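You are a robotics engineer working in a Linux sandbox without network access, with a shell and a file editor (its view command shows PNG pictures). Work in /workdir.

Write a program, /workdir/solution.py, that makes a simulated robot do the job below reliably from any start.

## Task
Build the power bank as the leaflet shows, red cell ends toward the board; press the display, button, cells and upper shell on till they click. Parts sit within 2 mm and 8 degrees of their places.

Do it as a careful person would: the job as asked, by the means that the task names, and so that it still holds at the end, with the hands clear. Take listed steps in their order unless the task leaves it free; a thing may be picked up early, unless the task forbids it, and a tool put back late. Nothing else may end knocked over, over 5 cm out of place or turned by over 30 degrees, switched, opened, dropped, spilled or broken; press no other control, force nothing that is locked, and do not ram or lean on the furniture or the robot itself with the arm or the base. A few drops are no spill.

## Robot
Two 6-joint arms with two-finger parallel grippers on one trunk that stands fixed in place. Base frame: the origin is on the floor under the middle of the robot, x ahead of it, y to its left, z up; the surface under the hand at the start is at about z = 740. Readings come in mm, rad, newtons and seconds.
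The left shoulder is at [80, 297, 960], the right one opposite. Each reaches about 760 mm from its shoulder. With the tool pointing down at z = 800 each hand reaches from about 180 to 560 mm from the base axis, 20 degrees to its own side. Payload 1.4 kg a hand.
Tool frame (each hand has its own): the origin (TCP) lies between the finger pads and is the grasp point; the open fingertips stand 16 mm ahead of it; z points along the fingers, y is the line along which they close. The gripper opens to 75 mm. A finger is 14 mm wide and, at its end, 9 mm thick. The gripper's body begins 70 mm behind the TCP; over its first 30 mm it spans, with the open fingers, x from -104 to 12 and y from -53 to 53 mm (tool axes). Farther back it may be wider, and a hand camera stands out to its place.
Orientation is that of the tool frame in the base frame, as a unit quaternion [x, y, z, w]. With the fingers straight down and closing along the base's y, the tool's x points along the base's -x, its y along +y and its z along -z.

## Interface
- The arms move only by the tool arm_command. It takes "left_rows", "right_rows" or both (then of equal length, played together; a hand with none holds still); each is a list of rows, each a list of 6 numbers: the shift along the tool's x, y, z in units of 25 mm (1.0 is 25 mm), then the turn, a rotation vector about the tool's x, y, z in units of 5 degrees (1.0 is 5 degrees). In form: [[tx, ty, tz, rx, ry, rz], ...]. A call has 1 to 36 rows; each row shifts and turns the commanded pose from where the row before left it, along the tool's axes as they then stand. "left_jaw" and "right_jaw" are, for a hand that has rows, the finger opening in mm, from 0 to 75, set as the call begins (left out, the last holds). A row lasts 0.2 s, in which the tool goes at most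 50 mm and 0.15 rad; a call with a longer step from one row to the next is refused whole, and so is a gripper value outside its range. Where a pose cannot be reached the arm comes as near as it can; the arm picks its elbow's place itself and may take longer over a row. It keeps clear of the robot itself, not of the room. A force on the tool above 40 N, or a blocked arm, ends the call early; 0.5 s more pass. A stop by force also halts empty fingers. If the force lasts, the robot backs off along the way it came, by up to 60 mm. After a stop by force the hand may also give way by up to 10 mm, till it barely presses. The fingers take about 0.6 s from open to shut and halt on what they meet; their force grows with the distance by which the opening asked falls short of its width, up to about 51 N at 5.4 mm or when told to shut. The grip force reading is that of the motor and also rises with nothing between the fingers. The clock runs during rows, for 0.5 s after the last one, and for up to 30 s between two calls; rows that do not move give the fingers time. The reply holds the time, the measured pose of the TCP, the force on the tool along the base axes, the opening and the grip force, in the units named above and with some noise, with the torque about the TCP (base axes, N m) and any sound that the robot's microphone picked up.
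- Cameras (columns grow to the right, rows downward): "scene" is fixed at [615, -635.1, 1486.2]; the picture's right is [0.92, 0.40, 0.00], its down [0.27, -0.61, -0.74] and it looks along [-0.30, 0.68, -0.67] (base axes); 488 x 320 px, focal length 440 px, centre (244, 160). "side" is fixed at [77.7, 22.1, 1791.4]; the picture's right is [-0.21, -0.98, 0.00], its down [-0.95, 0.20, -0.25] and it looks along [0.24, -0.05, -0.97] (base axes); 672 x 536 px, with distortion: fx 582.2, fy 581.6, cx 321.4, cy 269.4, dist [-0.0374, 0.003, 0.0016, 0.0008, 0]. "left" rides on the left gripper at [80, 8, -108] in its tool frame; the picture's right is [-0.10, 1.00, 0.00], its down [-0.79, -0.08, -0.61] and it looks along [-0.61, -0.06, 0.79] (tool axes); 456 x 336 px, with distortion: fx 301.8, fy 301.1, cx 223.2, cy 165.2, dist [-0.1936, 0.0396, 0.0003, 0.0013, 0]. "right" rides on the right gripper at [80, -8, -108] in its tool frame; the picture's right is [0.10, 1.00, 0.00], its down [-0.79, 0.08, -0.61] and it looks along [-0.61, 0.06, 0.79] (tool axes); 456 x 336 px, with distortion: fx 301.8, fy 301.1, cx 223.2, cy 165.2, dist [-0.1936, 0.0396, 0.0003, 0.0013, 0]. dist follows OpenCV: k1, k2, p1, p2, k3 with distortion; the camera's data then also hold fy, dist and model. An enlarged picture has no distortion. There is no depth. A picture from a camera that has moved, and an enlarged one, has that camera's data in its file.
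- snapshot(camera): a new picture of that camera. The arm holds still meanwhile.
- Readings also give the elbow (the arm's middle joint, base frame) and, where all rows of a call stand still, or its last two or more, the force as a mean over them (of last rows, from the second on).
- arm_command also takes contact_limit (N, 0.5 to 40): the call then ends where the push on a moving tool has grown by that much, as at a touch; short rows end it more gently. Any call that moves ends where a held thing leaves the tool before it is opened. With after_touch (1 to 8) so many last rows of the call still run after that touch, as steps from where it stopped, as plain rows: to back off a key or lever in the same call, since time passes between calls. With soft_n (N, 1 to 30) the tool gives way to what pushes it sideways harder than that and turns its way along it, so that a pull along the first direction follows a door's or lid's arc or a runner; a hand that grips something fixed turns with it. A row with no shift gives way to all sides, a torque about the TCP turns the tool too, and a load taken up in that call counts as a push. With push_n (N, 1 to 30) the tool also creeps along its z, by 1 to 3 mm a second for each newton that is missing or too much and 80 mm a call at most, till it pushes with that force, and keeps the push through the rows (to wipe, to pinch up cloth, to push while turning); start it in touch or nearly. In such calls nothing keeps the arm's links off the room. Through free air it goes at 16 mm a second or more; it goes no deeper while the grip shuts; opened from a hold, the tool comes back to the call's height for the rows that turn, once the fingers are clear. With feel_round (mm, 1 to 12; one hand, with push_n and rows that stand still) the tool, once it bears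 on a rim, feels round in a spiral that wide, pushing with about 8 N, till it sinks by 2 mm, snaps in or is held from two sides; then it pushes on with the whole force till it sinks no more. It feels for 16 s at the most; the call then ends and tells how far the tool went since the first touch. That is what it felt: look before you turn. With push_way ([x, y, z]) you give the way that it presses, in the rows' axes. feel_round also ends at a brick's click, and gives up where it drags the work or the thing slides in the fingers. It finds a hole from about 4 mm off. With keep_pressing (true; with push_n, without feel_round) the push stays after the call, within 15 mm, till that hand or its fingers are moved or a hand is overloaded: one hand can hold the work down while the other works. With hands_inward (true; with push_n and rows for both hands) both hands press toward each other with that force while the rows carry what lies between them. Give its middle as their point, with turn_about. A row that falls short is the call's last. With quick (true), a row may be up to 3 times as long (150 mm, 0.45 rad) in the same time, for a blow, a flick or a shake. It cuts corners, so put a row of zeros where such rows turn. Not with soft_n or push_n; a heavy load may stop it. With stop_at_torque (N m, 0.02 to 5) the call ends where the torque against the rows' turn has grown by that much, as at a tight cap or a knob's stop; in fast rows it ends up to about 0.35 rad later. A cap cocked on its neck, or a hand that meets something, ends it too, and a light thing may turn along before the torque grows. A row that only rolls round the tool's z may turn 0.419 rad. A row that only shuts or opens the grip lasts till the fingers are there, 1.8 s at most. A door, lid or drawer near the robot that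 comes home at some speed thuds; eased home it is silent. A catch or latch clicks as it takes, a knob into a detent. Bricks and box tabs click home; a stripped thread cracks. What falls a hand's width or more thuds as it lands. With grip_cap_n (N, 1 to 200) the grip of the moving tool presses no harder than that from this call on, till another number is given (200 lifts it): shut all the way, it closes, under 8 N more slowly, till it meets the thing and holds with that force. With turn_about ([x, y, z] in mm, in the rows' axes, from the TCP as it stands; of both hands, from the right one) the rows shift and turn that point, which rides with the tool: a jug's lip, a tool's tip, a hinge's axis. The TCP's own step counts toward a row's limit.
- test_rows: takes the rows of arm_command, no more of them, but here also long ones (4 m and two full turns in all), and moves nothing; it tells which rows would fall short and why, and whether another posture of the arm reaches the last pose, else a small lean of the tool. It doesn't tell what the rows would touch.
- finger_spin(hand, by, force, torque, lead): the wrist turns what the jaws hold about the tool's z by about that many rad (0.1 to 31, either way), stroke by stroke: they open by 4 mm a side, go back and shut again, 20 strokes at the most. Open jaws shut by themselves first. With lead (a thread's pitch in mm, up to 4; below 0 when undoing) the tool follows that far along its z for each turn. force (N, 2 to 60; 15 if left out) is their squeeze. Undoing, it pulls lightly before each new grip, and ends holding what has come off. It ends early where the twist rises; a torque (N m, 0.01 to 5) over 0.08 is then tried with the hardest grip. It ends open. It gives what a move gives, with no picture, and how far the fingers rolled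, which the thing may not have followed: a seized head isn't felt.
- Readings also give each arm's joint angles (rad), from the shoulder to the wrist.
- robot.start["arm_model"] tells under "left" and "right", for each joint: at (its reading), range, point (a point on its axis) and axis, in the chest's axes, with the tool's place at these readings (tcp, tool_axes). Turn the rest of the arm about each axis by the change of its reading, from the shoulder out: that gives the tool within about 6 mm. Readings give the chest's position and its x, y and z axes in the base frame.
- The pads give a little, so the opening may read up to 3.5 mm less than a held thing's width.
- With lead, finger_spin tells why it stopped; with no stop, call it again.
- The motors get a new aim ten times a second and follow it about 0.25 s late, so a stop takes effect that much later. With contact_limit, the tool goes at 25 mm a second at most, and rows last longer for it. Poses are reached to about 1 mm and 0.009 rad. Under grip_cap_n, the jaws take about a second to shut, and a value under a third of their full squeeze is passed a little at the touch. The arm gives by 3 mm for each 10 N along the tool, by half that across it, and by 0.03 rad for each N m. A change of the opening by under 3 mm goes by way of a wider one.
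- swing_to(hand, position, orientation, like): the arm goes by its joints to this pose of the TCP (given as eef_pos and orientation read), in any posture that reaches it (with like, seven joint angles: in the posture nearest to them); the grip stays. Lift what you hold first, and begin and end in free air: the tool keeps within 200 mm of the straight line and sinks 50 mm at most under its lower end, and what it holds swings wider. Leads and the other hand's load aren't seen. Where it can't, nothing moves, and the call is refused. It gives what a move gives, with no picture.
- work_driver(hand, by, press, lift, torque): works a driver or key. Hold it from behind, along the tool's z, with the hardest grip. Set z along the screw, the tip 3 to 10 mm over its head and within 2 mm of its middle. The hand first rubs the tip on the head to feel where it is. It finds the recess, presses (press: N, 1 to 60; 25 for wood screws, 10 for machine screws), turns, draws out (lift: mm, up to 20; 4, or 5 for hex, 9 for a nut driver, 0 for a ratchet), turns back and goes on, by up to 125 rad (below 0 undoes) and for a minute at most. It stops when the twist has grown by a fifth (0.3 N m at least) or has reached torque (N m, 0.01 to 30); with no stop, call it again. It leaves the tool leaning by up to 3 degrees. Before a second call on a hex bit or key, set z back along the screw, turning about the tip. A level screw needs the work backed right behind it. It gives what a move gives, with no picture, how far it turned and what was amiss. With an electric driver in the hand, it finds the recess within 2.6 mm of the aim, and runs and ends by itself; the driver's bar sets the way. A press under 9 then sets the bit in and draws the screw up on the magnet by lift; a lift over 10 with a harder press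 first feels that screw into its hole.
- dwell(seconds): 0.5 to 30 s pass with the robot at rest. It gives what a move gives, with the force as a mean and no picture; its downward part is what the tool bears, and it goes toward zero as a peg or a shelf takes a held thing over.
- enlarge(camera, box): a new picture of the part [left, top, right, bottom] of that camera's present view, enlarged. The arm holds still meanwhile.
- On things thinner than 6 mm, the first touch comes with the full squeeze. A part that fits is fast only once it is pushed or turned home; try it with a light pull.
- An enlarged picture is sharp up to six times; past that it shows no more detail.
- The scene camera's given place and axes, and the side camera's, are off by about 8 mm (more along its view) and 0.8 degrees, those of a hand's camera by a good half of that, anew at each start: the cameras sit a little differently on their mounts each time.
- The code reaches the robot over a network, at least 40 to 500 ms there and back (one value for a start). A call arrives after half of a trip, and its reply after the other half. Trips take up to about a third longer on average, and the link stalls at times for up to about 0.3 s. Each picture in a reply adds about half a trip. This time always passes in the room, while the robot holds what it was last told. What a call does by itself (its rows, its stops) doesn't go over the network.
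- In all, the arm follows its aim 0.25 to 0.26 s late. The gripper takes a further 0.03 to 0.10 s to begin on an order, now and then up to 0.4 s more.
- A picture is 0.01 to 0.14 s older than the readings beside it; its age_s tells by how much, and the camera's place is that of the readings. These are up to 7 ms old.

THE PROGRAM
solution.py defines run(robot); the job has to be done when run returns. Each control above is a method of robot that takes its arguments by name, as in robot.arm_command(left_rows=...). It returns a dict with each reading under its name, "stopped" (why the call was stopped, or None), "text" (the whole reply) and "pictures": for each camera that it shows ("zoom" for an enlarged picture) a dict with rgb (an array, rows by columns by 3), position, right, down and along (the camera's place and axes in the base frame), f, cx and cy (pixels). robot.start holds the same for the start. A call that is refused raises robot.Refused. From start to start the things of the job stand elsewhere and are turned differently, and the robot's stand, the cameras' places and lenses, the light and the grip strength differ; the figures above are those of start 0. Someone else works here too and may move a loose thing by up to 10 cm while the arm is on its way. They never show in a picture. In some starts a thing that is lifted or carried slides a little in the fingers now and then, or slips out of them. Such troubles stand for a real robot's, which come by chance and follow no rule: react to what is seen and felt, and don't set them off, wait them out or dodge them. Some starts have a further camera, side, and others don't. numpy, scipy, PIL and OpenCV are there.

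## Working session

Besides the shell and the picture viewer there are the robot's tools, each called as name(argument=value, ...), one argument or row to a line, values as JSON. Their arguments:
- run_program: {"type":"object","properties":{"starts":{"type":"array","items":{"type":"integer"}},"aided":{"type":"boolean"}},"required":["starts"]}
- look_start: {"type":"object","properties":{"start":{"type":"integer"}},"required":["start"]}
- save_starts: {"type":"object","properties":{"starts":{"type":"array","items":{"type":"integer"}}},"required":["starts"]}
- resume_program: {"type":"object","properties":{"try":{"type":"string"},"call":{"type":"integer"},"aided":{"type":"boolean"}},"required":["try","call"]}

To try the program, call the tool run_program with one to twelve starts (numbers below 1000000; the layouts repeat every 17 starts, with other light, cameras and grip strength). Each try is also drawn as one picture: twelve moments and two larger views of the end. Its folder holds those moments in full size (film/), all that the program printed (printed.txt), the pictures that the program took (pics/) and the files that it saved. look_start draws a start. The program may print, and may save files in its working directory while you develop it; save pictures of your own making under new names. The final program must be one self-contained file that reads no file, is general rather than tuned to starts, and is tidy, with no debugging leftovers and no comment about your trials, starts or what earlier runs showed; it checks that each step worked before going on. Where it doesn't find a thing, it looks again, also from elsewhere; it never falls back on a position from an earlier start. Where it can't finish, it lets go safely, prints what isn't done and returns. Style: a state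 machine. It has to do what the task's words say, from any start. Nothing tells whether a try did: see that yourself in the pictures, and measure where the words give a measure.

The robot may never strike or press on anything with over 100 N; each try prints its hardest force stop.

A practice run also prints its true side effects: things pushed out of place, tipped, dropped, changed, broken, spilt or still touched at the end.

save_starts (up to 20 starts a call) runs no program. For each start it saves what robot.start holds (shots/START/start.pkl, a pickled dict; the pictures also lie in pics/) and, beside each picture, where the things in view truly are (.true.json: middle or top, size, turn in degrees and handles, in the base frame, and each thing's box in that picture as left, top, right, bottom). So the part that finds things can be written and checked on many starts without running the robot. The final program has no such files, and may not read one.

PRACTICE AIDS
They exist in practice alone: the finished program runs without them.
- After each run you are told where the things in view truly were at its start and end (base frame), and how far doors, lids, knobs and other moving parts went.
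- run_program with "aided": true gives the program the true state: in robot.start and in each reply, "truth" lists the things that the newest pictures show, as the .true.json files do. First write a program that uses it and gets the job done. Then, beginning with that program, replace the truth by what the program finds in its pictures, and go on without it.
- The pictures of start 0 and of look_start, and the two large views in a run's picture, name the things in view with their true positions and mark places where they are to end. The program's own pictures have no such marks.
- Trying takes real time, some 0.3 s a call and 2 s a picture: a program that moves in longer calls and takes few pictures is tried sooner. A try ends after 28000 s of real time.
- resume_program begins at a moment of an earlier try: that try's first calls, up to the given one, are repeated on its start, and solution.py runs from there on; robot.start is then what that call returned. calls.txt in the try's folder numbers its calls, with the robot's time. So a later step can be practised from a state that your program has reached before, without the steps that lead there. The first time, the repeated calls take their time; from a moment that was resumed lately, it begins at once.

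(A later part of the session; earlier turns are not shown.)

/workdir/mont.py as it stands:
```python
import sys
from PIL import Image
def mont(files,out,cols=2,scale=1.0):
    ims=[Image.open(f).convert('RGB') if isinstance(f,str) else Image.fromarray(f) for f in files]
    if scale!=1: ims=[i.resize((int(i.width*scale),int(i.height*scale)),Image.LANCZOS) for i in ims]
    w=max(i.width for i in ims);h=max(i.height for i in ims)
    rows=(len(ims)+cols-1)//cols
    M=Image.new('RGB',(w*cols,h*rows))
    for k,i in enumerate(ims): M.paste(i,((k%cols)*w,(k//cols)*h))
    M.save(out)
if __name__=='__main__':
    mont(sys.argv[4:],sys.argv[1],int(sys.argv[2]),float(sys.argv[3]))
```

```bash
cd /workdir; cat src/65_search.py src/40_belief.py; cat dev/s.py dev/n.sh dev/replay.py dev/snap.py dev/build.py
```

```text
# ---------------------------------------------------------------------------
# Finding things
# ---------------------------------------------------------------------------

WIDEST_PART = 60.0


class Window:
    """A square grid of samples about a point of a picture, to compare a shape's colours with."""

    def __init__(self, picture, kind, shape, point, others, margin, grain):
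        self.picture, self.shape = picture, shape
        self.step = max(grain * picture.scale(point), 1.0)
        self.half, self.margin = (math.ceil(mm * picture.scale(point) / self.step) for mm in (1.2 * shape.reach, margin))
        offsets = self.step * np.arange(-self.half - self.margin, self.half + self.margin + 1)
        self.pixels = picture.project(point) + np.stack(np.meshgrid(offsets, offsets), -1)
        behind = picture.render(others, self.pixels.reshape(-1, 2))[1].reshape(self.pixels.shape[:2])
        self.visible = picture.holds(self.pixels) & (behind != UNKNOWN)
        other = np.maximum(picture.suits(behind, self.pixels), picture.suits(BACKGROUND, self.pixels)) + 0.01
        self.gains, self.weights = {}, np.ones(len(COLOURS))
        for colour in set(shape.colour) - {UNKNOWN}:
            own = picture.suits(colour, self.pixels)
            self.gains[colour] = np.float32(self.visible * (own - other) / (own + other))
        # The floor, a wall or a sheet may have the part's colour, but they are too wide to be the part.
        main, radius = self.gains[shape.colour[0]], 0.65 * WIDEST_PART * picture.scale(point) / self.step
        core = cv2.distanceTransform(np.uint8(main > 0), cv2.DIST_L2, 3) > radius
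        main[cv2.distanceTransform(np.uint8(~core), cv2.DIST_L2, 3) < radius] = -0.5
        if kind.signs is not None:
            self.weights[kind.signs] = 6
        if HOLE in self.gains:
            self.gains[HOLE] = -main
        # Metal mirrors what is about it, so those colours tell nothing against it.
        self.mirrored = other > picture.suits(METAL, self.pixels) + 0.02
        if METAL in self.gains:
            self.gains[METAL][self.mirrored] = 0

    def colours(self, T, pixels):
        return self.picture.render([(self.shape, T)], pixels.reshape(-1, 2))[1].reshape(pixels.shape[:2])

    def best_shift(self, T):
        """The shape's score where it fits best, and its pose moved there across the bench."""
        drawn = self.colours(T, self.pixels[self.margin:-self.margin, self.margin:-self.margin])
        scores = sum(self.weights[colour] * cv2.matchTemplate(gain, np.float32(drawn == colour), cv2.TM_CCORR)
                     for colour, gain in self.gains.items())
        moved = (np.unravel_index(scores.argmax(), scores.shape)[::-1] - np.full(2, self.margin)) * self.step
        middle = apply(T, self.shape.middle)
        there = self.picture.onto_plane(self.picture.project(middle) + moved, middle[2])[0]
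        return float(scores.max()), pose(there - middle) @ T

    def likeness(self, T):
        """How well the colours in and about the shape suit it, up to 1, and the share of it that is in view."""
        drawn = self.colours(T, self.pixels)
        inside = drawn != BACKGROUND
        rim = cv2.dilate(np.uint8(inside), np.ones((2 * self.margin + 1,) * 2)) > cv2.dilate(np.uint8(inside), np.ones((3, 3)))
        own = sum(self.weights[colour] * gain[drawn == colour].sum() for colour, gain in self.gains.items())
        spill = (self.gains[self.shape.colour[0]][rim] > 0).sum()
        counted = self.weights[drawn[inside & self.visible & (drawn != UNKNOWN) & ~(self.mirrored & (drawn == METAL))]].sum()
        return (own - spill) / (counted + spill + 1), (inside & self.visible).sum() / (inside.sum() + 1)


def mark_evidence(picture, T, others, middle, radius, hole):
    """From -1 to 1: whether a round hole, or a plain place, shows where it should; 0 where that is out of sight."""
    angles = np.arange(24) * 15 * DEG
    rings = np.array([0.2, 0.45, 0.7, 1.25, 1.5])[:, None, None] * np.c_[np.cos(angles), np.sin(angles), 0 * angles]
    points = apply(T, middle + radius * rings).reshape(-1, 3)
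    pixels = picture.project(points)
    facing = unit(picture.eye[:3, 3] - apply(T, middle)) @ T[:3, 2] * (1 if middle[2] > 0 else -1)
    hidden = picture.render(others, pixels)[0] < apply(inv(picture.eye), points)[:, 2] - 3
    if facing * radius * picture.scale(points[0]) < 2 or facing < 0.25 or hidden.any() or not picture.holds(pixels).all():
        return 0.0
    tone = cv2.remap(picture.tone[..., 0], np.float32(pixels[None]), None, cv2.INTER_LINEAR).reshape(5, -1)
    off = np.abs(tone - np.median(tone[3:]))
    inside, rim = off[:3].mean(), off[3:].mean()
    return float(np.clip((inside - 1.5 * rim - 0.04 if hole else 0.1 - inside - rim) / 0.05, -1, 1))


def likeness(picture, kind, shape, T, others):
    alike, in_view = Window(picture, kind, shape, apply(T, shape.middle), others, 4, shape.reach / 70).likeness(T)
    return alike + 0.1 * sum(mark_evidence(picture, T, others, *mark) for mark in kind.marks), in_view


@dataclass
class Match:
    fit: Fit
    likeness: float
    in_view: float

    def sure(self):
        return (self.likeness > min(0.45, 0.8 - self.fit.support / 2) and self.fit.support > 0.6
                and self.fit.count >= 15 and self.in_view > 0.7)

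    def rank(self):
        return self.likeness + self.fit.support / 2 + 0.03 * self.fit.T[2, 2]


def recognise(picture, kind, shape, point, others, tumbled=False):
    """Tries a shape in all the ways in which it can rest near a point, or has tumbled there; gives the best match."""
    window = Window(picture, kind, shape, point + 8 * Z, others, shape.reach, shape.reach / 22)
    guesses = []
    for face in kind.faces:
        yaws = np.arange(1 if kind.spin is not None and face[kind.spin] and not tumbled else 24) * 15 * DEG
        tilts = [about(shape.middle, axis, angle * DEG) for number, axis in enumerate(np.eye(3)) for angle in (-28, 28)
                 if tumbled and not axis @ face and number != kind.spin]
        for tilt in [SAME, *tilts]:
            tries = [window.best_shift(kind.resting(face, point, yaw) @ tilt) for yaw in yaws]
            guesses += [(score, T) for k, (score, T) in enumerate(tries)
                        if score >= max(tries[k - 1][0], tries[(k + 1) % len(tries)][0])]
    guesses.sort(key=lambda guess: -guess[0])
    matches = []
    for score, T in guesses[:10 if tumbled else 6]:
        if score < 0.7 * guesses[0][0]:
            break
        near = Window(picture, kind, shape, apply(T, shape.middle), others, shape.reach / 6, shape.reach / 35)
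        for axis in (Z, X, Y, Z, X, Y) if tumbled else (Z,):
            turned = (about(apply(T, shape.middle), axis, angle * DEG) @ T for angle in (0, -3, 3, -6, 6, -9, 9))
            T = max(map(near.best_shift, turned), key=lambda guess: guess[0])[1]
        tilt = 0.05 if shape.reach > 50 else 0.12
        fit = fit_shape(picture, shape, T, T, np.diag(np.square([5, 5, 5, tilt, tilt, tilt])), others)
        matches.append(Match(fit, *likeness(picture, kind, shape, fit.T, others)))
    return max(matches, default=Match(Fit(SAME), -1, 0), key=Match.rank)


def patches(picture, kind, scene, shell=None):
    """Points under the patches of a kind's colour that lie amid bench or mat, or on a shell; the largest first."""
    own, ground, covered = picture.suits(kind.colour), picture.suits(BACKGROUND), picture.covered(scene, 5)
    mask, upon = (own > 0.1) & (own > ground), np.zeros_like(covered)
    if shell is not None:
        upon = picture.covered([shell], 5) & ~picture.covered([entry for entry in scene if entry[0] is not shell[0]], 3)
        thick = np.ones((math.ceil(2.5 * picture.scale(shell[1][:3, 3])),) * 2)
        upon &= cv2.morphologyEx(np.uint8(mask & (own > picture.suits(WHITE))), cv2.MORPH_OPEN, thick) > 0
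    mask = cv2.morphologyEx(np.uint8(mask & ~covered | upon), cv2.MORPH_CLOSE, np.ones((3, 3)))
    _, labels, sizes, centres = cv2.connectedComponentsWithStats(mask)
    reach, found = kind.shape.reach, []
    ring = (reach + 8) * np.array([(math.cos(a), math.sin(a), 0) for a in np.arange(24) * 15 * DEG])
    for (_, _, width, height, area), centre, raised in zip(sizes[1:], centres[1:], np.bincount(labels.ravel(), upon.ravel())[1:]):
        point = picture.onto_plane(centre, BENCH_TOP + 8 + 7 * raised / area)[0]
        scale = picture.scale(point)
        if area < max(5, (0.15 * reach * scale) ** 2) or max(width, height) > (3 * reach * kind.number + 10) * scale:
            continue
        around = picture.project(point + ring)
        u, v = np.int32(around[picture.holds(around)].T)
        if (ground[v, u] > 0.03).sum() > 0.35 * (~covered[v, u]).sum() or raised:
            found.append((-area, len(found), point - 8 * Z))
    return [point for _, _, point in sorted(found)]


def ground_under(picture, shape, T, others):
    """What a thing rests on, judged by the colours about its foot."""
    foot = apply(T, shape.corners) * (1, 1, 0)
    foot = cv2.convexHull(np.float32(foot[:, :2]))[:, 0]
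    rim = np.linspace(foot, np.roll(foot, 1, 0), 8).reshape(-1, 2)
    away = rim - rim.mean(0)
    rim += 4 * away / np.linalg.norm(away, axis=1, keepdims=True)
    pixels = picture.project(np.c_[rim, np.full(len(rim), BENCH_TOP)])
    owner = picture.render([(shape, T), *others], pixels)[2]
    free = picture.holds(pixels) & ((owner < 0) | (owner > len(FINGER_SHAPES) + 1))
    bench, mat = (picture.suits(colour, pixels[free]) for colour in (BENCH, MAT))
    bench, mat = (((a > b) & (a > 0.005)).sum() / (free.sum() + 0.1) for a, b in ((bench, mat), (mat, bench)))
    if bench + mat < 0.6:
        return Ground(5, 6, 0.25)
    return Ground() if mat < 0.03 and bench > 0.8 else Ground(MAT_THICKNESS * mat / (bench + mat), 1.3, 0.05)


class Finder:
    def __init__(self, world):
        self.world = world
        self.misses = []    # kinds and places at which a thing was looked for closely, in vain
        self.leads = []     # kinds and places that are worth a closer look, each with its promise

    def adopt(self, arm, thing, picture, match):
        ground = ground_under(picture, self.world.whole_shape(thing), match.fit.T, self.world.scene(arm, thing))
        thing.put(match.fit.T)
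        thing.confirmed = False
        self.world.take_in(arm, thing, picture, match.fit)
        thing.rest(ground)

    def match(self, arm, thing, picture, point):
        """The best match near a point. A thing that has been lost may have fallen, and lie in any way."""
        shape, others = self.world.whole_shape(thing), self.world.scene(arm, thing)
        match = recognise(picture, thing.kind, shape, point, others)
        if self.was_lost(thing.kind) and match.likeness > 0.1 and match.rank() < 1.25:
            tumbled = recognise(picture, thing.kind, shape, point, others, True)
            match = tumbled if tumbled.rank() > match.rank() + 0.08 else match
        return match

    def was_lost(self, kind):
        return any(lost is kind for lost, _ in self.misses)

    def examine(self, arm, thing, point):
        """Looks closely at a point, and takes a thing to lie there if it surely shows."""
        shape = self.world.whole_shape(thing)
        for _ in range(2):
            picture = arm.picture([point + 8 * Z], 1.2 * shape.reach + 12)
            match = self.match(arm, thing, picture, point)
            middle = apply(match.fit.T, shape.middle)
            if match.likeness < 0.3 or picture.holds(picture.project(apply(match.fit.T, shape.points))).all():
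                break
            point = np.r_[middle[:2], point[2]]
        misses = sum(kind is thing.kind and np.linalg.norm(middle - place) < 12 for kind, place in self.misses)
        if match.sure() and misses < 4:
            self.adopt(arm, thing, picture, match)
        elif match.likeness > 0.35 and match.fit.support > 0.4 and not misses:
            self.leads.append((match.rank(), thing.kind, middle))

    def best_leads(self, kinds):
        """Takes the few most promising places for these kinds off the list."""
        places = []
        for _, kind, place in sorted(self.leads, key=lambda lead: -lead[0]):
            if kind in kinds and all(np.linalg.norm(place - other) > 50 for other in places):
                places.append(place)
        self.leads = [lead for lead in self.leads if lead[1] not in kinds]
        return places[:3]

    def in_view(self, arm, thing, picture):
        corners = apply(thing.pose(), thing.kind.shape.corners)
        hidden = picture.render(hand_shapes(arm), picture.project(corners))[2] >= 0
        return (np.abs(arm.pixels(corners) - 0.5) < 0.48).all() and not hidden.any()

    def spot(self, arm, picture):
        """Goes through a wide picture: measures the loose things known to be in it, and seeks the missing ones."""
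        for kind in KINDS:
            for thing in self.world.loose(kind):
                picture.eye = arm.eye()
                if thing.known and thing.carrier is None and self.in_view(arm, thing, picture):
                    thing.known = self.world.see(arm, thing)
        for kind in KINDS:
            tried, shell = [], self.world.shell
            upon = (LOWER.shape, shell.pose()) if shell.known and self.was_lost(kind) else None
            while missing := [thing for thing in self.world.loose(kind) if not thing.known]:
                picture.eye = arm.eye()
                points = [point for point in patches(picture, kind, self.world.scene(arm), upon)
                          if all(np.linalg.norm(point - old) > 0.6 * kind.shape.reach for old in tried)]
                if not points or len(tried) >= 5 + kind.number:
                    break
                tried.append(points[0])
                self.examine(arm, missing[0], points[0])

    def confirm(self, arm, thing):
        """Looks at a thing from near by; tells whether it lies as was thought, and else learns how it does."""
        shape, point = self.world.whole_shape(thing), np.r_[thing.middle()[:2], max(thing.points()[:, 2].min(), BENCH_TOP)]
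        picture = arm.picture(thing.points(), 14)
        seen = self.world.measure(arm, thing, picture, 10)
        match = self.match(arm, thing, picture, point)
        before = likeness(picture, thing.kind, shape, thing.pose(), self.world.scene(arm, thing))[0]
        if match.sure() and (not seen or match.likeness > before + 0.06 and match.in_view > 0.95):
            self.adopt(arm, thing, picture, match)
            return False
        if not seen:
            self.lose(arm, thing)
        agrees = np.abs(apply(match.fit.T, shape.corners) - apply(thing.pose(), shape.corners)).max() < 15
        thing.confirmed |= bool(seen and agrees and match.sure() and match.in_view > 0.9)
        return seen

    def lose(self, arm, thing):
        """Notes that a thing is not where it was, and looks round for it."""
        self.misses.append((thing.kind, thing.middle()))
        self.leads.append((1.0, thing.kind, np.r_[thing.middle()[:2], BENCH_TOP]))
        thing.hand_to(None)
        thing.known = False
        self.spot(arm, arm.picture())


# ---------------------------------------------------------------------------
# What is known, and how well: one Kalman filter for the arms' faults and the things' poses
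# ---------------------------------------------------------------------------

@dataclass(eq=False)
class Node:
    """A vector or a pose, and its rows in the filter."""
    value: np.ndarray
    span: slice


def nudged(value, step):
    return value @ untwist(step) if value.ndim == 2 else value + step


def difference(a, b):
    return twist(inv(a) @ b) if a.ndim == 2 else b - a


class Belief:
    def __init__(self):
        self.nodes, self.cov = [], np.zeros((0, 0))

    def add(self, value, sigma):
        node = Node(value, slice(len(self.cov), len(self.cov) + len(sigma)))
        self.nodes.append(node)
        self.cov = block_diag(self.cov, np.diag(np.square(sigma)))
        return node

    def loosen(self, node, spread, keep=1.0):
        """Adds to a node's doubts, given as sigmas or as a covariance, and keeps a share of the old ones."""
        self.cov[node.span] *= keep
        self.cov[:, node.span] *= keep
        self.cov[node.span, node.span] += spread if np.ndim(spread) == 2 else np.diag(np.square(spread))

    def slopes(self, function):
        """A function of the nodes: its value, and how that changes with each row of the filter."""
        base, small = function(), 1e-5
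        slopes = np.zeros((len(difference(base, base)), len(self.cov)))
        for node in self.nodes:
            value, size = node.value, node.span.stop - node.span.start
            node.value = nudged(value, small * np.sqrt(np.arange(1, size + 1)))
            if not np.array_equal(function(), base):
                for row, step in enumerate(small * np.eye(size), node.span.start):
                    node.value = nudged(value, step)
                    slopes[:, row] = difference(base, function()) / small
            node.value = value
        return base, slopes

    def spread(self, function):
        slopes = self.slopes(function)[1]
        return slopes @ self.cov @ slopes.T

    def assign(self, node, function):
        """Gives a node the value of a function of the nodes, with all its doubts."""
        node.value, slopes = self.slopes(function)
        change = np.eye(len(self.cov))
        change[node.span] = slopes
        self.cov = change @ self.cov @ change.T

    def observe(self, error, information, pull=0.0):
        """Takes in that the vector e = error() costs e @ information @ e / 2 - pull @ e."""
        before, step = [node.value for node in self.nodes], np.zeros(len(self.cov))
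        for _ in range(3):
            value, slopes = self.slopes(error)
            shared = self.cov @ slopes.T
            gain = shared @ np.linalg.inv(np.eye(len(value)) + information @ slopes @ shared)
            step = gain @ (pull - information @ (value - slopes @ step))
            for node, old in zip(self.nodes, before):
                node.value = nudged(old, step[node.span])
        self.cov -= gain @ information @ shared.T
        self.cov = (self.cov + self.cov.T) / 2


"""s.py pattern: one line per move"""
import sys,glob,re
for d in sorted(glob.glob('/workdir/runs/'+sys.argv[1])):
    print('==',d.split('/')[-1],open(d+'/printed.txt').read().strip()[-110:].replace('\n',' | '));out=[];al=0
    lo,hi=(int(sys.argv[2]),int(sys.argv[3])) if len(sys.argv)>3 else (0,1e9)
    for l in open(d+'/notes.txt'):
        w=l.split()
        if len(w)<2 or not w[0].isdigit() or not lo<=int(w[0])<=hi: continue
        nums=lambda:re.findall(r'-?\d+\.\d+|inf',l)
        if w[1]=='align': al+=1;continue
        if w[1] in('see','rec','THING','in','left','right','real','width'): continue
        if al: out.append('a%d'%al);al=0
        if w[1]=='MOVE': out.append('\n%s %s %s%s%s %.0f:'%(w[0],w[2][:4],w[-4][0].upper(),w[-3],'' if w[-2]=='True' else '~',float(w[-1])))
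        elif w[1]=='at': n=nums();out.append('g(%.0f,%.0f,%.0f)'%tuple(map(float,n[:3])))
        elif w[1]=='down': n=nums();out.append('D%.0f(%.1f,%.1f)'%tuple(map(float,n[:3])))
        elif w[1]=='pressed': out.append('P%.0f'%float(nums()[2]))
        elif w[1]=='fingertips': out.append('F%.0f'%float(nums()[2]))
        elif w[1]=='INSPECT': out.append('I=%s'%nums()[0])
        elif w[1]=='set': out.append('aside')
        elif w[1]=='UNSEEN': out.append('?'+w[2][:3])
        elif w[1]=='REPLY': out.append('!' if 'snap' in l else '<%s>'%l[10:70].strip())
        else: out.append('<%s>'%l[:80].strip())
    print(' '.join(out).lstrip('\n'))
#!/bin/bash
# n.sh run from to : notes without the detail lines
grep -v "  see\|  rec\|THING" /workdir/runs/$1/notes.txt | awk -v a=${2:-0} -v b=${3:-99999} '$1>=a && $1<=b' | cut -c1-${4:-150}
"""replay(folder): runs that folder's solution.py (or given source) on its recorded replies; returns its globals."""
import pickle,os,sys,glob,numpy as np
from PIL import Image
def picfiles(folder):
    start,R=pickle.load(open(folder+'/replies.pkl','rb'));fs=sorted((f for f in glob.glob(folder+'/pics/*.png') if not os.path.basename(f).startswith('000')),key=lambda f:int(os.path.basename(f).split('_')[0]))
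    return dict(zip([n for n,x in enumerate(R,1) if x[0] in('enlarge','snapshot')],fs))
TMP='/tmp/replay%d'%os.getpid()
class Done(BaseException): pass
class Replay:
    class Refused(Exception): pass
    def __init__(s,folder,upto=None):
        s.folder=os.path.abspath(folder);s.start,s.replies=pickle.load(open(folder+'/replies.pkl','rb'));s.n=0;s.files=picfiles(s.folder);s.upto=upto or len(s.replies)
    def __getattr__(s,name):
        def call(**k):
            if s.n>=s.upto: raise Done()
            was,args,r=s.replies[s.n];s.n+=1
            if was=='refused': raise s.Refused(r)
            if was!=name: print('diverged at',s.n,was,name);raise Done()
            r=dict(r,pictures={c:dict(p,rgb=np.array(Image.open(s.files[s.n]).convert('RGB'))) for c,p in r['pictures'].items()})
            return r
        return call
def replay(folder,upto=None,source=None):
    robot=Replay(folder,upto);src=source or open(folder+'/solution.py').read();here=os.getcwd();os.makedirs(TMP,exist_ok=True);os.chdir(TMP)
    open(TMP+'/src.py','w').write(src);G={'__name__':'builtins'};exec(compile(src,TMP+'/src.py','exec'),G)
    try: G['run'](robot)
    except Done: pass
    finally: os.chdir(here)
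    return G
"""snap.py RUN [upto]: replays a run and pickles the state (room, things, arms) to /workdir/snaps/RUN_upto.pkl; load(name) rebuilds a Job in the present source."""
import sys,pickle,os,types
sys.path.insert(0,'/workdir/dev')
import numpy as np
def save(run,upto=None):
    from replay import replay
    G=replay('/workdir/runs/'+run,upto);job=G['DEV']['job'];w=job.world
    S=dict(run=run,room={k:getattr(job.room,k) for k in('bench','ground','inside')},nodes=[n.value for n in w.belief.nodes],cov=w.belief.cov,
           things=[(t.known,None if t.carrier is None else 'shell' if t.carrier is w.shell else t.carrier.side) for t in w.things],
           seated={k:w.things.index(t) for k,t in w.seated.items()},arms=[dict(joints=a.joints,command=a.command,trim=a.trim,balance=a.balance,width=a.width) for a in w.arms],
           start=job.robot.start)
    os.makedirs('/workdir/snaps',exist_ok=True);pickle.dump(S,open('/workdir/snaps/%s_%s.pkl'%(run,upto or 'end'),'wb'))
def load(name,G):
    S=pickle.load(open('/workdir/snaps/%s.pkl'%name,'rb'))
    job=G['Job'](types.SimpleNamespace(start=S['start'],Refused=Exception));w=job.world
    for k,v in S['room'].items(): setattr(job.room,k,v)
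    job.room.drawn=True
    for n,v in zip(w.belief.nodes,S['nodes']): n.value=v
    w.belief.cov=S['cov']
    for t,(known,c) in zip(w.things,S['things']): t.known=known;t.carrier={None:None,'shell':w.shell,'left':w.arms[0],'right':w.arms[1]}[c]
    for k,i in S['seated'].items(): w.seated[k]=w.things[i]
    for a,d in zip(w.arms,S['arms']): a.__dict__.update(d)
    return job
if __name__=='__main__': save(sys.argv[1],int(sys.argv[2]) if len(sys.argv)>2 else None)
"""build.py [extra files]: src + dev models + extras -> solution.py"""
import glob,sys,json,os
def source(extras=()):
    out=''
    for f in sorted(glob.glob('/workdir/src/*.py')):
        if f.endswith('23_kinds.py') and not os.path.exists('/workdir/src/22_models.py'):
            out+=open('/workdir/dev/params.py').read()+'\nfor _k,_v in %r.items(): P[_k].update({a:b for a,b in _v.items() if a in P[_k]})\n'%json.load(open('/workdir/dev/P.json'))+open('/workdir/dev/kinds_dev.py').read()
        out+=open(f).read()
    if extras is None: return ''.join(l for l in out.splitlines(True) if not l.strip().startswith('note('))
    for f in extras: out+='\n'+open(f).read()
    return out
if __name__=='__main__':
    s=source(sys.argv[1:] or None).rstrip('\n')+'\n';compile(s,'solution.py','exec');open('/workdir/solution.py','w').write(s)
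```

```bash
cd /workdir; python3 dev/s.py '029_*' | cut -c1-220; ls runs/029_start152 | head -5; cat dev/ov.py
```

```text
== 029_start136 right hand): the held thing left the tool; the commanded pose is now the measured one | The power bank is built.
104 torc L6 2: a1 g(-1,0,1) a5 D0(2.6,1.4) I=0.42 
138 cont L90~ 17: 
141 cont L90~ 17: a1 g(-0,-0,1) aside 
167 cont R100~ 10: a1 g(3,0,-3) 
183 cont R100~ 13: a3 g(1,0,-5) 
200 cont R109~ 15: a2 g(-1,-0,-2) aside 
230 cont R100~ 10: a3 g(2,2,-1) ?con aside 
260 cont R100~ 10: a1 g(3,-1,-2) 
273 cont R100~ 13: a1 g(2,-1,-3) 
286 cont R109~ 15: a2 g(-0,-2,-2) aside 
313 cont R100~ 10: a3 g(1,-2,-1) aside 
345 cont R1 2: a1 g(-1,-0,0) a5 D0(-3.1,1.7) I=0.43 
375 boar L19~ 6: a2 g(1,-0,0) aside 
406 boar R1 2: a1 g(0,-1,1) a6 D4(-2.1,1.7) a3 D0(-0.1,1.7) I=0.89 
450 disp R1 5: a2 g(0,-3,1) a4 D-0(-1.7,0.1) ! P-1 I=0.94 
483 butt L10~ 8: a3 g(0,-0,0) aside 
510 butt R1 3: a1 g(-0,-1,-0) a3 D0(-1.4,1.2) ! P-1 I=0.56 
541 cell L0 2: a3 g(1,-0,-0) a3 D-0(1.7,-0.6) I=1.91 a1 ! F-0 I=1.82 
582 cell L1~ 6: a2 g(-1,-1,0) aside 
605 cell L0 2: a2 g(-1,2,0) a5 D0(0.6,-0.4) I=1.28 a2 ! F0 I=1.67 
647 cell L3~ 6: a2 g(1,1,3) <stopped in row 9 (left hand): the held thing left the tool;> 
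666 cell L1~ 6: a3 g(-2,-1,1) aside 
691 cell R1 2: a3 g(1,1,3) <stopped in row 7 (right hand): the held thing left the tool;> 
715 cell L53~ 6: a3 g(3,0,2) aside 
743 cell R1 2: a2 g(1,1,2) a3 D-0(-0.2,0.7) I=1.11 ! a3 F-1 I=0.72 
781 cell L55~ 7: a1 g(0,0,4) aside 
804 cell R1 2: a3 g(-1,-1,1) a2 D-0(-0.6,-0.3) I=0.43 a2 ! F-0 I=0.68 
851 uppe L0 2: a2 g(-1,2,0) a2 aside 
886 uppe L0 2: a1 g(-2,2,0) a7 D6(0.9,1.9) P5 a3 D5(1.0,1.5) ! P1 I=3.95
== 029_start141 The power bank is built.
?cel ?cel 
125 torc R65~ 7: a2 g(-2,-0,1) aside 
154 torc R0 2: a1 g(-2,-3,-0) a3 D0(-0.6,-0.5) I=0.45 
181 cont R0 3: a4 g(-0,-0,0) a2 D-2(-0.9,-0.8) I=0.27 
211 boar R2 5: a2 g(-4,3,-1) a4 D0(0.2,-0.7) I=0.32 
241 disp L52~ 12: a1 g(-1,-1,1) ?dis ?dis aside 
269 disp L93~ 17: 
272 disp L96~ 14: 
275 disp L0 2: a1 g(-1,-1,-1) a2 D0(0.9,0.9) ! P-1 I=0.59 
303 butt R2 5: a2 g(-0,1,-0) a2 ! D0(0.3,-0.2) P0 I=0.11 
332 cell L1 2: a2 g(-1,1,1) a3 D0(-0.8,0.3) I=1.34 a4 ! F-1 I=1.39 
373 cell R0 4: a4 g(-1,3,0) a2 D0(1.2,0.2) ! I=0.75 
407 cell R2 5: a2 g(-0,-0,2) a5 D0(2.2,0.1) I=0.93 a2 ! F-0 I=1.04 
450 cell R5~ 6: a1 g(-1,-0,-0) aside 
471 cell L1 2: a4 g(1,-1,1) a2 D0(-0.1,0.7) I=0.84 a1 ! F-1 I=0.48 
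515 uppe L4~ 6: a1 g(-2,-1,1) aside 
540 uppe L1 2: a4 g(1,2,2) a3 ! D1(-1.6,-1.3) P0 I=3.28
== 029_start143 (left hand): the held thing left the tool; the commanded pose is now the measured one | The power bank is built.
93 torc L11 8: a2 g(2,-4,2) a3 D0(-0.1,-0.2) I=0.44 
123 cont L2 5: a2 g(-0,-1,1) a12 D0(1.2,-0.5) I=0.58 
171 boar R0~ 6: a2 g(-0,-0,-1) aside 
198 boar L1 2: a3 g(-1,-0,0) a7 D0(1.8,0.3) I=0.69 
240 disp R0~ 6: a1 g(-2,-1,-0) aside 
266 disp L1 2: a2 g(0,-1,0) a2 D0(-1.0,-0.7) ! P-1 I=1.25 
298 butt R6~ 6: a2 g(4,1,3) aside 
327 butt L1 2: a2 g(-2,-1,1) a3 D-1(1.2,-0.0) ! P-2 I=0.64 
361 cell L5 9: a2 g(1,0,3) a2 D-1(-0.4,-0.2) I=0.95 a5 ! F1 I=0.49 
404 cell R0~ 11: a3 g(-0,0,2) aside 
439 cell L5 7: a2 g(1,-1,1) aside 
465 cell L5 7: a3 g(0,2,2) <stopped in row 7 (left hand): the held thing left the tool;> 
487 cell L5 7: a3 g(1,-2,-1) aside 
515 cell L5 7: a2 g(2,3,-1) a6 D-2(-0.6,0.5) I=1.27 a4 ! F0 I=0.40 
562 cell R8~ 7: a3 g(0,0,0) aside 
596 cell L1 3: a2 g(-4,-2,2) a2 D1(-2.0,-0.8) I=0.79 a6 ! F1 I=0.57 
641 cell Lr~ 12: a1 g(1,-0,-1) aside 
666 cell L1 3: a2 g(-0,-3,3) a2 D-1(-0.4,1.0) I=0.58 a7 ! F1 I=0.34 
713 uppe L4~ 9: a2 g(1,2,2) aside 
741 uppe L3 5: a5 g(-0,2,4) a6 D1(-2.9,-1.7) P-0 I=7.90 
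797 uppe L3 5: a2 g(1,-0,3) a5 D1(-0.5,-2.6) ! P-0 I=2.37
== 029_start144 right hand): the held thing left the tool; the commanded pose is now the measured one | The power bank is built.
84 lowe R47~ 8: a2 g(1,0,-1) aside 
112 torc R11~ 6: a2 g(-1,0,2) aside 
141 torc R0 2: a3 g(1,0,-0) a3 D-0(-1.0,1.9) I=0.41 
173 cont L61~ 6: ?con 
180 cont L3~ 6: ?con 
194 cont R0 2: a2 g(-1,1,1) a2 D-1(1.0,0.1) I=0.62 
224 boar R0~ 6: a2 g(-1,-0,0) aside 
251 boar R1 2: a2 g(-1,3,0) a3 D0(1.1,-0.5) I=0.71 
281 disp L67~ 9: a1 g(-2,-1,2) aside 
306 disp R0 2: a1 g(2,2,1) a2 D-0(0.0,0.0) P-1 I=0.36 a3 ! F-0 I=0.81 
347 butt L36~ 16: a2 g(-1,-2,1) aside 
377 butt R46~ 10: a2 g(2,-1,-2) aside 
405 butt R0 2: a2 g(-1,1,-0) a3 D0(-0.0,-0.0) ! P-1 I=0.23 
435 cell L1~ 6: a2 g(-2,0,2) aside 
463 cell R1 2: a2 g(1,-1,2) a4 D0(0.4,-0.2) I=9.84 
497 cell R3 4: a1 g(4,0,-0) a5 D0(-3.0,-1.0) I=0.70 a3 ! F0 I=0.89 
538 cell L53~ 6: a2 g(1,0,0) aside 
568 cell R1 2: a1 g(2,1,4) aside 
598 cell R1 2: a2 g(-2,1,-1) aside 
627 cell R1 2: a3 g(3,-0,0) a3 D0(-0.9,0.0) I=1.27 a3 ! F0 I=0.37 
673 cell L11~ 7: a1 g(0,0,-0) aside 
698 cell R1 2: a2 g(-0,1,0) a2 D-1(-0.1,-0.8) I=0.93 a4 ! F0 I=0.80 
740 cell L58~ 8: a2 g(0,-0,-0) <stopped in row 8 (left hand): the held thing left the tool;> 
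761 cell L8~ 7: a3 g(0,-1,-0) <stopped in row 7 (left hand): the held thing left the tool;> 
783 cell L0~ 6: a1 g(0,1,2) aside 
809 cell R1 2: a4 g(1,1,-0) a3 D1(-2.2,-2.1) I=1.84 a3 ! F-1 I=0.76 
860 uppe L53~ 6: a2 g(-1,-1,2) aside 
885 uppe R1 2: a2 g(-1,0,-0) aside 
921 uppe R1 2: a3 g(-0,-1,-0) <stopped in row 9 (right hand): the held thing left the tool;> 
960 uppe R1 36: a1 g(-1,1,-13) 
971 uppe R1 39: a1 g(1,0,-7) 
983 uppe R103~ 32: a3 g(-2,1,-1) aside 
1019 uppe R1 2: a1 g(1,-0,0) a5 D0(-0.2,-1.6) ! P-0 I=2.63
== 029_start149  are stopped again and again. Still to be fitted: board, display, button, cell, cell, cell, cell, upper shell.
111 torc R0 2: a1 g(-2,0,0) a3 D1(-0.9,-0.2) I=0.55 
143 cont R1 2: a2 g(1,0,2) a3 D-1(0.4,0.3) I=0.64 
171 boar R19~ 12: <None ["right hand would fall short: row 22, 26 (row 22: the> <None ["right hand would fall short: row 22, 26 (row 22: the> <None ["right hand would fall short: row 22, 26 (row 22: the> <None ["right ha
179 boar R17~ 14: <None ["right hand would fall short: row 20, 22, 24 (row 20:> <None ["right hand would fall short: row 20, 22, 24 (row 20:> <None ["right hand would fall short: row 20, 22, 24 (row 20:> <None ["right ha
187 boar R31~ 17: a1 g(1,-1,-2) 
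202 boar R19~ 17: <None ["right hand would fall short: row 18, 19, 20, 21, 23,> <None ["right hand would fall short: row 20, 21, 25 (row 20:> <None ["right hand would fall short: row 19, 20, 21, 23, 25 (> <None ["right h
210 boar R17~ 19: <None ["right hand would fall short: row 21, 22, 23, 24, 25,> <None ["right hand would fall short: row 24, 25, 27, 29 (row> <None ["right hand would fall short: row 22, 23, 24, 25, 27,> <None ["right ha
218 boar R19~ 22: <None ["right hand would fall short: row 17, 18, 19, 20, 21,> <None ["right hand would fall short: row 19, 20, 21, 25 (row> <None ["right hand would fall short: row 20, 21, 23, 25 (row> <None ["right ha
226 boar R17~ 24: <None ["right hand would fall short: row 21, 22, 23, 24, 25,> <None ["right hand would fall short: row 24, 25, 27, 29 (row> <None ["right hand would fall short: row 22, 23, 24, 25, 27,> <None ["right ha
234 boar R19~ 27: <None ["right hand would fall short: row 16, 17, 18, 19, 20,> <None ["right hand would fall short: row 19, 20, 21, 25 (row> <None ["right hand would fall short: row 20, 21, 25 (row 20:> <None ["right ha
242 boar R17~ 29: <None ["right hand would fall short: row 21, 22, 23, 24, 25,> <None ["right hand would fall short: row 24, 25, 29 (row 24:> <None ["right hand would fall short: row 22, 23, 24, 25, 27,> <None ["right ha
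250 boar R33~ 32: a2 g(-3,-0,-1) 
264 boar Rr~ 21: <None ["right hand would fall short: row 17, 18, 19, 20, 21,> <None ["right hand would fall short: row 20, 21, 22, 23, 26 (> <None ["right hand would fall short: row 18, 19, 20, 21, 22 (> <None ["right h
272 boar Rr~ 21: <None ["right hand would fall short: row 17, 18, 19, 20, 21,> <None ["right hand would fall short: row 18, 19, 20, 21, 22 (> <None ["right hand would fall short: row 20, 21, 22, 23, 26 (> <None ["right h
280 boar Rr~ 21: <None ["right hand would fall short: row 18, 19, 20, 21, 22 (> <None ["right hand would fall short: row 18, 19, 20, 21, 22,> <None ["right hand would fall short: row 12, 13, 14, 15, 16,> <None ["right ha
288 boar Rr~ 21: <None ["right hand would fall short: row 18, 19, 20, 21, 22 (> <None ["right hand would fall short: row 18, 19, 20, 21, 22,> <None ["right hand would fall short: row 20, 21, 22, 23, 26 (> <None ["right h
296 boar Rr~ 21: <None ["right hand would fall short: row 18, 19, 20, 21, 22 (> <None ["right hand would fall short: row 18, 19, 20, 21, 22,> <None ["right hand would fall short: row 12, 13, 14, 15, 16,> <None ["right ha
== 029_start151 The power bank is built.
102 torc R11~ 8: a1 g(0,-0,-0) aside 
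128 torc L6 3: a2 g(0,2,1) a4 D0(-0.7,-0.7) I=0.21 
163 cont Rr~ 31: a1 g(-1,0,1) ?con ?con aside 
194 cont L6 2: a1 g(2,-0,3) a2 D0(1.1,-0.8) I=0.66 
222 boar L27~ 13: a2 g(1,2,-1) 
236 boar Rr~ 13: ?boa 
245 boar L25~ 13: a1 g(-0,1,1) 
260 boar L14~ 14: a1 g(-1,3,1) aside 
289 boar L0 2: a2 g(1,-0,0) a3 D-0(-1.6,1.3) I=0.57 
318 disp L65~ 7: a4 g(-0,2,0) aside 
351 disp L7 2: a2 g(0,-0,1) a5 D0(0.3,-0.7) ! P-0 I=0.69 
387 butt L48~ 7: a2 g(-0,-0,-0) aside 
413 butt L0 2: a1 g(-0,-1,1) a5 D-0(-0.5,-1.3) P-2 I=0.82 a2 ! F-0 I=0.13 
462 cell L0 2: a3 g(-0,-1,1) a4 D-0(-0.7,-0.8) I=1.51 a1 ! F-0 I=0.56 
506 cell L1 2: a2 g(1,-2,6) aside 
534 cell L1 2: a2 g(-1,-0,0) a2 D0(-0.6,-0.5) I=1.27 a1 ! F-0 I=1.01 
572 cell L3 6: a4 g(1,-1,3) a6 D0(-1.4,-1.4) I=0.70 a2 ! F-1 I=1.00 
624 cell R4~ 6: a2 g(-2,0,2) aside 
654 cell L1 2: a2 g(2,-2,1) a2 D1(-0.6,-1.1) I=1.12 a2 ! F1 I=0.34 
695 uppe L1 3: a2 g(1,-1,5) a7 D0(1.0,-1.0) ! P-1 I=3.52
== 029_start152 Not done, as the cell was not found. Still to be fitted: cell, upper shell.
85 torc L14~ 26: a2 g(-2,-2,0) aside 
116 torc L1 2: a2 g(-1,-2,0) a1 D0(-0.4,0.4) I=0.37 
143 cont R105~ 12: a4 g(-2,0,2) aside 
176 cont R7 2: a3 g(0,2,-0) a7 D-1(0.0,-0.5) I=0.62 
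214 boar R13~ 7: a2 g(-1,-0,1) aside 
242 boar R1 2: a1 g(-3,2,0) a2 D0(-0.3,-0.7) I=0.46 
267 disp L6 7: a4 g(1,-1,0) a3 D1(1.0,0.1) P1 I=0.59 a2 ! F0 I=1.10 
324 cell L1~ 7: a3 g(-3,0,-1) aside 
348 butt L1 6: a1 g(1,-0,0) a6 D0(0.8,0.4) ! P-1 I=0.30 
385 cell R1 2: a2 g(-1,1,2) a2 D-0(0.1,0.5) I=1.14 a1 ! F-1 I=0.97 
422 cell L0 2: a2 g(-1,2,-0) a2 D0(-0.4,0.7) I=0.70 a2 ! F-0 I=0.10 
459 cell L0 4: a1 g(-0,2,0) a6 D0(0.4,0.2) I=9.85 
496 lowe L0~ 8: a3 g(-0,-1,2) aside 
525 cell R1 2: ?cel 
533 lowe L0~ 8: a3 g(1,-1,1) aside 
564 cell R1 2: ?cel 
570 cell R2~ 6: a2 g(1,1,0) aside 
593 cell R1 2: a2 g(-1,2,-0) a6 aside 
633 cell R1 2: a2 g(2,-0,1) a2 ! D12(-2.5,-0.7) I=11.05 
670 lowe L0~ 8: a2 g(-0,0,-0) <None ['heard: thud']> aside 
698 cell R1 2: ?cel
== 029_start174 The power bank is built.
97 torc R0~ 7: ?tor 
112 torc R16~ 7: a3 g(-0,1,-1) aside 
139 torc L6 3: a2 g(0,-2,-0) a6 D6(1.5,2.4) a4 D7(0.4,1.3) a1 D7(-0.8,1.3) a3 D7(0.5,2.7) a2 D7(-0.2,1.8) aside 
222 torc L3 5: a2 g(-1,1,2) a2 D0(1.7,1.0) I=0.29 
248 cont R4~ 7: a2 g(0,-1,1) aside 
281 cont L6 2: a2 g(1,2,2) a3 D-1(0.1,-0.1) I=0.56 
312 boar R1 2: a4 g(-0,1,-0) a1 D0(0.3,0.5) I=0.72 
342 disp R69~ 14: a2 g(-1,-4,2) aside 
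371 disp R1 2: a2 g(-1,2,-0) a2 D1(-1.6,-0.5) ! P-2 I=1.05 
399 butt R0 2: a2 g(-2,-0,1) a7 D0(-1.3,0.7) ! P-0 I=0.81 
438 cell L1 2: a3 g(-0,0,-1) a5 D-1(0.1,0.7) I=1.21 a2 ! F1 I=1.51 
488 cell L0 3: a2 g(1,-0,1) a3 D1(-0.4,1.6) I=0.63 a3 ! F1 I=0.65 
531 cell R61~ 8: a2 g(2,-2,-2) aside 
560 cell L0 2: a3 g(-2,0,-0) a4 D0(-1.2,0.4) I=0.61 a3 ! F0 I=2.80 
605 cell Lr~ 61: a3 g(5,1,0) ?cel ?cel ?cel aside 
635 cell L0 2: a1 g(1,-1,0) a3 D0(0.8,0.8) I=0.81 a1 ! F0 I=1.01 
674 uppe L13~ 8: a2 g(0,1,0) aside 
701 uppe L0 2: a2 g(-1,1,1) a2 ! D0(0.1,1.6) P0 I=2.15
calls.txt
film
film.png
log.pkl
m007_1_low.jpg
import sys,glob;sys.path.insert(0,'/workdir')
from mont import mont
import os
for f in glob.glob('/workdir/tmp/*'):os.remove(f)
d=glob.glob('/workdir/runs/%s'%sys.argv[1])[0]
from replay import picfiles
fs=[f for c in sys.argv[2:] for f in (sorted(glob.glob('%s/m%03d_*'%(d,int(c)))) or [picfiles(d)[int(c)]])]
mont(fs,'/workdir/tmp/a.png',min(4,len(fs)),1)
```

```bash
cd /workdir; grep -E "^(47[0-9]|48[0-9]|49[0-6]) " runs/029_start152/notes.txt | cut -c1-150; ls runs/029_start152 | grep -E "^m4[789]"
```

```text
472   see cell 0.92 87 [2.5 -0.1 -0.2 | 0.1 0.7 0.1]
472 in hand [0.2, 0.0, -0.5] [-0.1, 0.6, -0.1] 4
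476   see lower shell 0.86 237 [1.8 -2.5 1.7 | 0.0 -0.3 -0.4]
478   see cell 0.99 80 [0.4 -0.1 -0.6 | 0.1 -0.2 0.1]
478 in hand [0.0, 0.1, -0.3] [-0.1, 0.4, -0.1] 4
478   see lower shell 0.79 188 [-0.5 -0.8 0.7 | 0.1 -0.3 -0.3]
478 align 0 3.75 [3.6 -0.1 5.5 | -0.2 0.4 -0.1]
480   see cell 0.93 92 [0.4 0.0 -0.6 | 0.0 -0.3 -0.0]
480 in hand [-0.2, 0.1, 0.0] [-0.2, 0.2, -0.1] 4
480   see lower shell 0.89 218 [-0.0 0.8 0.4 | 0.1 0.2 0.1]
480 align 1 0.94 [0.5 -0.7 1.2 | 0.1 -0.3 -0.1]
482   see cell 0.96 91 [0.1 0.0 -0.2 | 0.0 -0.1 -0.1]
482 in hand [-0.2, 0.1, 0.1] [-0.2, 0.2, -0.1] 4
482   see lower shell 0.88 228 [0.1 0.3 -0.3 | 0.0 0.1 0.0]
482 align 2 1.54 [1.1 0.9 -2.2 | -0.0 -0.3 -0.3]
484   see cell 0.95 87 [0.2 -0.0 -0.3 | 0.0 -0.3 0.0]
484 in hand [-0.3, 0.1, 0.2] [-0.2, 0.0, -0.1] 4
484   see lower shell 0.88 223 [0.8 -0.6 0.2 | 0.0 0.1 -0.2]
484 align 3 1.78 [1.8 0.2 0.7 | -0.0 -0.1 0.0]
486   see cell 0.96 89 [0.1 -0.0 -0.2 | 0.0 -0.1 -0.0]
486 in hand [-0.3, 0.1, 0.3] [-0.3, -0.0, -0.1] 4
486   see lower shell 0.87 226 [-0.0 0.2 0.3 | -0.0 0.0 -0.1]
486 align 4 1.64 [-0.2 1.4 -0.4 | -0.3 -0.5 -0.1]
488   see cell 0.96 96 [-0.1 0.0 -1.3 | 0.1 0.1 -0.0]
488 in hand [-0.3, 0.1, 1.7] [-0.3, -0.2, -0.1] 4
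488   see lower shell 0.90 239 [-1.1 0.4 0.2 | -0.0 0.1 0.1]
488 align 5 0.41 [0.4 -0.0 0.7 | -0.2 -0.5 0.0]
491 down 0.29 [0.4 0.2 4.3 | 0.2 -0.3 -0.0] 2.50 False
496   see lower shell 0.79 273 [0.0 -0.1 0.3 | 0.2 -0.1 -0.1]
496   see cell 0.90 82 [1.1 -0.1 3.9 | 0.0 13.5 0.3]
496 INSPECT cell 9.85 [1.3 -0.1 3.5 | 0.0 13.3 0.3] False
496 MOVE lower shell left 0 False 8.00
m472_184_cel.jpg
m476_185_low.jpg
m478_186_cel.jpg
m478_187_low.jpg
m480_188_cel.jpg
m480_189_low.jpg
m482_190_cel.jpg
m482_191_low.jpg
m484_192_cel.jpg
m484_193_low.jpg
m486_194_cel.jpg
m486_195_low.jpg
m488_196_cel.jpg
m488_197_low.jpg
m496_198_low.jpg
m496_199_cel.jpg
m499_200_low.jpg
```

```bash
cd /workdir/dev; python3 ov.py 029_start152 486 488 496; ls ../tmp
```

```text
a.png
```

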